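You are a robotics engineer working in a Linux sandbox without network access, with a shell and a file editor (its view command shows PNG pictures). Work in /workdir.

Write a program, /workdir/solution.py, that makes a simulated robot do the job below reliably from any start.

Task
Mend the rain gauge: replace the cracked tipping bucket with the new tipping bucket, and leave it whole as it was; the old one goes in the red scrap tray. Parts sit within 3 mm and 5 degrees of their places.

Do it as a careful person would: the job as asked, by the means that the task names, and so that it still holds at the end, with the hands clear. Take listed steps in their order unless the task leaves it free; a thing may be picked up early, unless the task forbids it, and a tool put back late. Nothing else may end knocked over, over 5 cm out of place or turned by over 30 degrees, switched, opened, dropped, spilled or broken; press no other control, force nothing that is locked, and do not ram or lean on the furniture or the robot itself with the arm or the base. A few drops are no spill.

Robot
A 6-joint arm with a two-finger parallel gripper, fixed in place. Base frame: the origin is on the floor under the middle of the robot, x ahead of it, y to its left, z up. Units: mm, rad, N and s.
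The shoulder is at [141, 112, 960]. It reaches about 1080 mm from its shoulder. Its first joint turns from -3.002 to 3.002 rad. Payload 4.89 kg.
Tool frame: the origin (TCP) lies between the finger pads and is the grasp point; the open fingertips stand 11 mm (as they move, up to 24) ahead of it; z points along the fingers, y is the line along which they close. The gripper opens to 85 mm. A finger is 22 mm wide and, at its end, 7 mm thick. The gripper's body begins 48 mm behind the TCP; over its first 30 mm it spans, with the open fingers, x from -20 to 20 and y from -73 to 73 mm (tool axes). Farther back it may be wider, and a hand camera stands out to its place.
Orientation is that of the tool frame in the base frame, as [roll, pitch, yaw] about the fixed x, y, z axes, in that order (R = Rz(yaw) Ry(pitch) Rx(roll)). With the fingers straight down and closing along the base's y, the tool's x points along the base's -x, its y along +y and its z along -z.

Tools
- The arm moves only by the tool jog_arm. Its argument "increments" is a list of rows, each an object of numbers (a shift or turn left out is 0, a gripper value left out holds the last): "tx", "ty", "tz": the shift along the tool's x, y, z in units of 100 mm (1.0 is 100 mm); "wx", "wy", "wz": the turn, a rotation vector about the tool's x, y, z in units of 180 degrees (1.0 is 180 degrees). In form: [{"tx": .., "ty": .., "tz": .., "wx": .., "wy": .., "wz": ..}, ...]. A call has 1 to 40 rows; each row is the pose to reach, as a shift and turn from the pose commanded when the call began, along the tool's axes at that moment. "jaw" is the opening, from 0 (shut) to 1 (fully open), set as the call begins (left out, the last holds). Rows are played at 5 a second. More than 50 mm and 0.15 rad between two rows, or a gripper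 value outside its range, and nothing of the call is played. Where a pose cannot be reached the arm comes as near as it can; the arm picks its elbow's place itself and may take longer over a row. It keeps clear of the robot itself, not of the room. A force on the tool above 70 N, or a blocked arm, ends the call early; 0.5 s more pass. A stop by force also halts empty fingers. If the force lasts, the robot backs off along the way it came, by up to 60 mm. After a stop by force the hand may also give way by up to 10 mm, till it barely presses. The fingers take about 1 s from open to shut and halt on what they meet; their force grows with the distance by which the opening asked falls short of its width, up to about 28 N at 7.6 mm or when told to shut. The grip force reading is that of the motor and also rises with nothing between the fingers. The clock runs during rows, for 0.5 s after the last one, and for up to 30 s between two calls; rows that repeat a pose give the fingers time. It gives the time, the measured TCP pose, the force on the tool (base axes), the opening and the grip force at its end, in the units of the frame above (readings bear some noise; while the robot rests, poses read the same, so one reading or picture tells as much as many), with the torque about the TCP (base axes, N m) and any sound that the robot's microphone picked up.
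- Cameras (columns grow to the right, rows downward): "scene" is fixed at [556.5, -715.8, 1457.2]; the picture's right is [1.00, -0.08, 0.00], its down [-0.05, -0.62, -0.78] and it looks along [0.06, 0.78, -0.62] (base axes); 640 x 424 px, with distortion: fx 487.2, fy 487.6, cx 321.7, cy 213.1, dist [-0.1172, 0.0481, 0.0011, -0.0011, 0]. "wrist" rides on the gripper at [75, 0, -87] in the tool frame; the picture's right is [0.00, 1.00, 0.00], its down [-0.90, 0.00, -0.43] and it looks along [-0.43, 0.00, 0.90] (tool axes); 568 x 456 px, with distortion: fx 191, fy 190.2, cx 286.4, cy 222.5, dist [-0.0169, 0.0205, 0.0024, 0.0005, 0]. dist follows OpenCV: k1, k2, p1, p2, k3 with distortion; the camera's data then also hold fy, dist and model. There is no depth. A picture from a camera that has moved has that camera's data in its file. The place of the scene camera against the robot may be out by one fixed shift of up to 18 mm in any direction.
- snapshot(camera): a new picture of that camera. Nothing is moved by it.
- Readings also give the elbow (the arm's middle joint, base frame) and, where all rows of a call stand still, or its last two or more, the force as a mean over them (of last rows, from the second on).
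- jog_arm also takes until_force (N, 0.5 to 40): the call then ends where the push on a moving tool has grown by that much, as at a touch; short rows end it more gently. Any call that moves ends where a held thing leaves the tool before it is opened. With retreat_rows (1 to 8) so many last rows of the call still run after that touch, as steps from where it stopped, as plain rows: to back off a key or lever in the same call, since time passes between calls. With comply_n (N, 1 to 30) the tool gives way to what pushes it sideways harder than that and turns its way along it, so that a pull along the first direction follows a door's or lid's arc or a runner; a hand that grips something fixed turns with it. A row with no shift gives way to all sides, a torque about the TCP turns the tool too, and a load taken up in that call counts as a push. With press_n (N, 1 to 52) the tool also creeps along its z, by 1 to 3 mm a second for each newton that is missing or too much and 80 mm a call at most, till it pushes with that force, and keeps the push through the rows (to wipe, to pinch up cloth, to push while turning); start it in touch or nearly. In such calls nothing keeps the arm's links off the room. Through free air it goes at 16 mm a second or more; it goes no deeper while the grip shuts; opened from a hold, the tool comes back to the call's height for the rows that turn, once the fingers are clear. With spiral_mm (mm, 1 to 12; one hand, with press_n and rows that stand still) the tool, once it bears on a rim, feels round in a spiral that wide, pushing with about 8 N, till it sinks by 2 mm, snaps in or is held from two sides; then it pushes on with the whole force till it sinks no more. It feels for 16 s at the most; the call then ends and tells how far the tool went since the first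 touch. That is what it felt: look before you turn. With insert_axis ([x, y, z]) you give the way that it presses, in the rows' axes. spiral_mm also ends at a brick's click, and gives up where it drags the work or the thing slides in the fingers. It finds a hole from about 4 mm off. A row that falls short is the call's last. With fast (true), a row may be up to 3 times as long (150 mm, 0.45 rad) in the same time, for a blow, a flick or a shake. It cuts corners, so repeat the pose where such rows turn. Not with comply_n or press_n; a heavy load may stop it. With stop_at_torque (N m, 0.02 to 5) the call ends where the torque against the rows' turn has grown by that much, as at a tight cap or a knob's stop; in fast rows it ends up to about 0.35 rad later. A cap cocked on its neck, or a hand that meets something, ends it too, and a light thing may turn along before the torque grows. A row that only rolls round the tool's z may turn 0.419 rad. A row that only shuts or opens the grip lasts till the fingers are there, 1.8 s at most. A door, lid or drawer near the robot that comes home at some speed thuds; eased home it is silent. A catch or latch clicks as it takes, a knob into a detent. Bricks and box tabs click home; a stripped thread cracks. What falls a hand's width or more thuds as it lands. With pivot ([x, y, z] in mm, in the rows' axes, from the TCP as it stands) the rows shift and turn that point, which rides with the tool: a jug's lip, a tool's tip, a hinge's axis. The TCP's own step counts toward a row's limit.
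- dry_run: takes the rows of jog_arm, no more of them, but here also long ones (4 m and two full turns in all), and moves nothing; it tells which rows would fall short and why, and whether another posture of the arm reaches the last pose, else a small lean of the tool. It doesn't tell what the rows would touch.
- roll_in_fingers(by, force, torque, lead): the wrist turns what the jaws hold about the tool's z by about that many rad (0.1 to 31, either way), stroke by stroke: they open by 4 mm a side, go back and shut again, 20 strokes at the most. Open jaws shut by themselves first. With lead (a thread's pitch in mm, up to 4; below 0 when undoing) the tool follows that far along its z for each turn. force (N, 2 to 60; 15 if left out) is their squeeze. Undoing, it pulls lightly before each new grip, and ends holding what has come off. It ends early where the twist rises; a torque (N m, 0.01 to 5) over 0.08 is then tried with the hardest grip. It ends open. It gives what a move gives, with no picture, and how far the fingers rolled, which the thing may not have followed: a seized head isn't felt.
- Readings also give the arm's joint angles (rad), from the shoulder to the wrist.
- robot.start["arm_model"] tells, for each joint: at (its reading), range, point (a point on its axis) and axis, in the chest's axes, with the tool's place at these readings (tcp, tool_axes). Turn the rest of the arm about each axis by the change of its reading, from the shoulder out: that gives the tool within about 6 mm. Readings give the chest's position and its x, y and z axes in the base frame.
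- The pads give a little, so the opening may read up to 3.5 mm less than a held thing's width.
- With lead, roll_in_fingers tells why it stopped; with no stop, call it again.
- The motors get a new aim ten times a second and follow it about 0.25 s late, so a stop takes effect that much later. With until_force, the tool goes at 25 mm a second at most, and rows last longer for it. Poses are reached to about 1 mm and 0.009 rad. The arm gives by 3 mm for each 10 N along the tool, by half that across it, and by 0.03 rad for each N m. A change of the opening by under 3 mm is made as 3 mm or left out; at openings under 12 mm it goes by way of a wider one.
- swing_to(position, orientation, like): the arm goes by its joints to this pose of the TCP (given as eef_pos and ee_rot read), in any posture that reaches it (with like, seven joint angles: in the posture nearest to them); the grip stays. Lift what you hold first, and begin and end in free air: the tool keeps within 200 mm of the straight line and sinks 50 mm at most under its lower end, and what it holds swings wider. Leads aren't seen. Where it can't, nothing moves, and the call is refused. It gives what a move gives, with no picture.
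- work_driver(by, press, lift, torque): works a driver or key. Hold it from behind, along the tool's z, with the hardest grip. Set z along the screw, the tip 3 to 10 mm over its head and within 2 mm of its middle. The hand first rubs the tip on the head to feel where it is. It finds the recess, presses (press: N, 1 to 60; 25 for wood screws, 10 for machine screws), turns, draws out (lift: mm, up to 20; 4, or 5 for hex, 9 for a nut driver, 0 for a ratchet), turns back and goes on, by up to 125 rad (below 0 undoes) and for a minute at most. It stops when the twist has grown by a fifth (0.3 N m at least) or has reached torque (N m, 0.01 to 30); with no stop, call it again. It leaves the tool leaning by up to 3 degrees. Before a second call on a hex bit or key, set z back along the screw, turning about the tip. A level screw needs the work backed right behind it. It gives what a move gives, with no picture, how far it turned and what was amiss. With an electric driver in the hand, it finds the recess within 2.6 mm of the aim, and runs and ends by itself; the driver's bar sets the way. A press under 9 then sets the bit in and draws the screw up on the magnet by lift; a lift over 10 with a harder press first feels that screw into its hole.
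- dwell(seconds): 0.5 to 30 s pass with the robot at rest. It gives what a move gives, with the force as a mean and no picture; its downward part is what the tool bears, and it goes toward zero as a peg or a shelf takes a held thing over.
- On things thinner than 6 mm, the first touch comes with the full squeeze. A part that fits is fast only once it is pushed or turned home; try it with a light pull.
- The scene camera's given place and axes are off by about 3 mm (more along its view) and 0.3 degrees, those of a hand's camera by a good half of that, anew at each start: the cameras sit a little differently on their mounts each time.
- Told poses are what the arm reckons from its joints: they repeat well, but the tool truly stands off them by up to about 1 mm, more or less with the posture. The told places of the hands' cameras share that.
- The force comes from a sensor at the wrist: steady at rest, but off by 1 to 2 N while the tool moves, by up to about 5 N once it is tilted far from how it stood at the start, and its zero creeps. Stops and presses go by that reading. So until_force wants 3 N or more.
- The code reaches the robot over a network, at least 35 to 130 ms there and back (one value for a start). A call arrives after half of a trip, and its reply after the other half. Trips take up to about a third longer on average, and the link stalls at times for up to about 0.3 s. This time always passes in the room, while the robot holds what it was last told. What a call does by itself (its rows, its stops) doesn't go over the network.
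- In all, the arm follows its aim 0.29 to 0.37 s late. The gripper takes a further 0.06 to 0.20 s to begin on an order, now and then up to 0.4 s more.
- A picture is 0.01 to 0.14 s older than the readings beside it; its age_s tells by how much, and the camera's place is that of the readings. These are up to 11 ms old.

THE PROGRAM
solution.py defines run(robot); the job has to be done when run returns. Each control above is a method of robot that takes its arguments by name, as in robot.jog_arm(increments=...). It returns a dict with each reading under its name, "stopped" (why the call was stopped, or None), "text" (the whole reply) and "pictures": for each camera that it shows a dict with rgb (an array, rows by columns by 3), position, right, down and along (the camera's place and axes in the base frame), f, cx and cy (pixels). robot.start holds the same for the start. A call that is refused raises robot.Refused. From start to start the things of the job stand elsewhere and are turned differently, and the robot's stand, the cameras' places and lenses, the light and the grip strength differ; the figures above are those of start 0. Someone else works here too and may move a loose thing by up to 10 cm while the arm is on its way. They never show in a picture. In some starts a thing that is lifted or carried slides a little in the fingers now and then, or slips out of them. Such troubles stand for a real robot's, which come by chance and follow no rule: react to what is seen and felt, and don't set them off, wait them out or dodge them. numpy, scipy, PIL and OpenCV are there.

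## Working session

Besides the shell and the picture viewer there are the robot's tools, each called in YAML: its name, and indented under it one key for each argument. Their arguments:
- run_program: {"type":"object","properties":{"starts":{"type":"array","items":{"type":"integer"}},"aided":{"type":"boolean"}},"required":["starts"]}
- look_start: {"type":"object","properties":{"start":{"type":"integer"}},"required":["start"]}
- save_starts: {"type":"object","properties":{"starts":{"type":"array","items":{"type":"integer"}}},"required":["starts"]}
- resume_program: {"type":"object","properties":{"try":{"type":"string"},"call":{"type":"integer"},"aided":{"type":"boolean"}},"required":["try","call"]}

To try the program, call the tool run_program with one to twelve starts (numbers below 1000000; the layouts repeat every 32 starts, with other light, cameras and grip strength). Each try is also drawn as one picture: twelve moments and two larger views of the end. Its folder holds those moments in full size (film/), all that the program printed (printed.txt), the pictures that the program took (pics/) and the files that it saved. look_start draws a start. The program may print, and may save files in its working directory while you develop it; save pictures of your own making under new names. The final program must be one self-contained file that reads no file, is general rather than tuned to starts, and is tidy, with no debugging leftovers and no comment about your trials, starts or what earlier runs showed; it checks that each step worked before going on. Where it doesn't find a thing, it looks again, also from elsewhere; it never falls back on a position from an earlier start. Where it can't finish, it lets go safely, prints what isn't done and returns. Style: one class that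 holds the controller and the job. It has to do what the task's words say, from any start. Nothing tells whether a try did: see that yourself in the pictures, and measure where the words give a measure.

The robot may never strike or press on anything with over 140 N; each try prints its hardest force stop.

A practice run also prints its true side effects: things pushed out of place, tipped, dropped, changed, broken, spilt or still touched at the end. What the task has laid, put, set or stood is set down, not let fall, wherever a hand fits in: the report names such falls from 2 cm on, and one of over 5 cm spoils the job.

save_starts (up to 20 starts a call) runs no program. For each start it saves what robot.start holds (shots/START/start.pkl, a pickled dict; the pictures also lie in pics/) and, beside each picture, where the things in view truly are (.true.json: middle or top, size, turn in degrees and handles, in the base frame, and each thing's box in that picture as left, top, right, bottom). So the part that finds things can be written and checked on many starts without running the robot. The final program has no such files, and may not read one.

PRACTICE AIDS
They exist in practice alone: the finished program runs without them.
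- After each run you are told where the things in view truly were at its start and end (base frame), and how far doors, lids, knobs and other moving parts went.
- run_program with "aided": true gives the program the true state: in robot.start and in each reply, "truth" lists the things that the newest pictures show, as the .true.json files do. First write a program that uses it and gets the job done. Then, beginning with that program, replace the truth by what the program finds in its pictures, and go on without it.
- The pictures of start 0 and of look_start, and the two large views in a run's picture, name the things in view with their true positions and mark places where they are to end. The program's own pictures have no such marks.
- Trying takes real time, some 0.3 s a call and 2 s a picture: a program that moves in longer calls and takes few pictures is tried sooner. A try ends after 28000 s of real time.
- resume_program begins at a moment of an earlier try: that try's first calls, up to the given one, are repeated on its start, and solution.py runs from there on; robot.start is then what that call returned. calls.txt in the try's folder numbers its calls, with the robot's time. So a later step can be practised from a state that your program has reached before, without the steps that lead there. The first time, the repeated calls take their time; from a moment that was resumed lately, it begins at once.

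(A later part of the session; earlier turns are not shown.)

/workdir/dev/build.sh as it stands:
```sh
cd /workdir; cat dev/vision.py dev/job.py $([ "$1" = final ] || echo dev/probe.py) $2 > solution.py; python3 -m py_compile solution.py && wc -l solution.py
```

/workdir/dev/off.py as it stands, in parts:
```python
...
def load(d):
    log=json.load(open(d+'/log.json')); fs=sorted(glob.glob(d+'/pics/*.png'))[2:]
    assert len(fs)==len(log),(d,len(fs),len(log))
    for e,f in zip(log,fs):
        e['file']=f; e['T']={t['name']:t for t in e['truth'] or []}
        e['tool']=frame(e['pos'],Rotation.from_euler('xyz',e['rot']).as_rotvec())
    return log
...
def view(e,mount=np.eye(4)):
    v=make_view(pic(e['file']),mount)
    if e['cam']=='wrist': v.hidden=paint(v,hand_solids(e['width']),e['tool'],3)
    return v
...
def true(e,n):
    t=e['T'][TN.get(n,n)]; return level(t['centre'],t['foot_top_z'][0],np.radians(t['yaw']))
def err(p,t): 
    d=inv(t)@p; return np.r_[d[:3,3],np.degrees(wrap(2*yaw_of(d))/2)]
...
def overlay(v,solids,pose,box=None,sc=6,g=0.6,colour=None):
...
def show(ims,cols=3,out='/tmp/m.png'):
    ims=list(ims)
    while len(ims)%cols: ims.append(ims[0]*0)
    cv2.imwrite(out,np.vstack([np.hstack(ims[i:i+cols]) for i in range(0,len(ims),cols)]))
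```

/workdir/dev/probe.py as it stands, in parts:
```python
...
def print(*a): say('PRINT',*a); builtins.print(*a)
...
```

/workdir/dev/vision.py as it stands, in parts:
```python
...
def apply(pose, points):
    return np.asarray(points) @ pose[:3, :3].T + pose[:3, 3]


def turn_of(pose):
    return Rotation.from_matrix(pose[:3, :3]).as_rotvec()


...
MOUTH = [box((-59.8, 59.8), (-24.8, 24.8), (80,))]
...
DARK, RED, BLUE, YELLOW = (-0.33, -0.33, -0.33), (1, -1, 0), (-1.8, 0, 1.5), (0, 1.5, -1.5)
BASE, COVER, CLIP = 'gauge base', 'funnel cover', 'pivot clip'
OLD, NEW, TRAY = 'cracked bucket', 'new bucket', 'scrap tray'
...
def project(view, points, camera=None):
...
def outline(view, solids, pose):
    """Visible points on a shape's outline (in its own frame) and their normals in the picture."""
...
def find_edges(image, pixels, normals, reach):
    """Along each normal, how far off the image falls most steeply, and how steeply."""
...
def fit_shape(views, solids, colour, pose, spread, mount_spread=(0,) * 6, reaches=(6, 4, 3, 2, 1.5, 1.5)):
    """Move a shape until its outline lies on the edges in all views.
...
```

```bash
cd /workdir && sh dev/build.sh
cat > /tmp/a.py <<'E'
from off import *
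ims=[]
L=load('runs/017_start42')
vs=[view(e) for e in L[:3]]
T=true(L[0],COVER)
f=fit_shape(vs,MOUTH,DARK,T,(5,5,0,0,0,.05),(2.5,)*3+(.003,)*3,(8,6,4,3,2,1.5,1.5)); print(f.support,f.mount[:3,3],turn_of(f.mount)*1e3,err(f.pose,T))
for v in vs:
    v.camera=v.told@f.mount; ims.append(overlay(v,MOUTH,f.pose,colour=DARK))
    pts,n=outline(v,MOUTH,f.pose); px=project(v,apply(f.pose,pts)); off,fall=find_edges(v.rgb@np.float32(DARK),px,n,4)
    print([ (round(float(np.median(off[m])),2),int(np.median(fall[m]))) for m in (pts[:,0]>59.7,pts[:,0]<-59.7,pts[:,1]>24.7,pts[:,1]<-24.7) if m.any()])
show(ims)
E
PYTHONPATH=$PYTHONPATH:dev python3 /tmp/a.py; grep MOUNT runs/017*/trace.txt | cut -c1-120
```

```text
892 solution.py
0.6951219512195121 [ 0.47  1.88 -2.74] [-2.05 -0.21  0.11] [ 0.03 -0.81 -0.    0.46]
[(-0.83, 50), (-1.04, 40), (-1.81, 36), (-0.62, 48)]
[(-0.63, 46), (-0.62, 45), (-0.64, 28), (-0.69, 53)]
[(-0.72, 65), (-0.68, 38), (-0.88, 47), (-0.87, 52)]
runs/017_start32/trace.txt:  MOUNT [-0.82  0.87  3.4 ] [ 1.9  -2.62 -2.18] <607.1,125.4,754.4 y111.1 t0.0> TRUE [607.0, 
runs/017_start33/trace.txt:  MOUNT [ 0.43  1.25 -6.31] [ 2.6  -4.68  3.37] <748.5,-488.0,754.4 y161.5 t0.0> TRUE [748.0,
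runs/017_start34/trace.txt:  MOUNT [-0.11  1.06  1.49] [-0.01 -0.98 -1.76] <340.8,693.2,754.4 y-144.8 t0.0> TRUE [340.0,
runs/017_start35/trace.txt:  MOUNT [ 0.31  1.43 -1.7 ] [-2.51 -2.45  0.2 ] <317.1,833.8,754.4 y-86.7 t0.0> TRUE [318.0, 
runs/017_start36/trace.txt:  MOUNT [-0.77 -0.2  -2.29] [-0.63  2.85  0.61] <687.4,-614.7,754.4 y178.1 t0.0> TRUE [688.0,
runs/017_start37/trace.txt:  MOUNT [1.29 0.93 1.87] [ 0.78 -0.08 -0.93] <377.7,668.2,754.4 y-94.2 t0.0> TRUE [378.0, 668
runs/017_start38/trace.txt:  MOUNT [-0.55 -0.32 -0.38] [0.59 1.68 0.31] <817.7,-400.3,754.4 y132.2 t0.0> TRUE [817.0, -4
runs/017_start39/trace.txt:  MOUNT [-1.41  0.2  -2.11] [ 0.72 -0.72 -1.54] <355.2,789.4,754.4 y-78.9 t0.0> TRUE [355.0, 
runs/017_start40/trace.txt:  MOUNT [-0.81 -0.01  0.21] [ 2.67 -1.76 -1.75] <763.9,-440.3,754.4 y165.2 t0.0> TRUE [764.0,
runs/017_start41/trace.txt:  MOUNT [ 0.07  0.51 -2.01] [-0.69 -1.67  1.53] <488.5,622.8,754.4 y-85.4 t0.0> TRUE [488.0, 
runs/017_start42/trace.txt:  MOUNT [ 0.55  1.97 -2.61] [-3.22  0.26  0.95] <822.5,-429.3,754.4 y-139.6 t0.0> TRUE [823.0
runs/017_start43/trace.txt:  MOUNT [ 0.52 -0.38 -1.82] [-1.19 -0.53  1.05] <776.2,-410.9,754.4 y158.6 t0.0> TRUE [776.0,
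```

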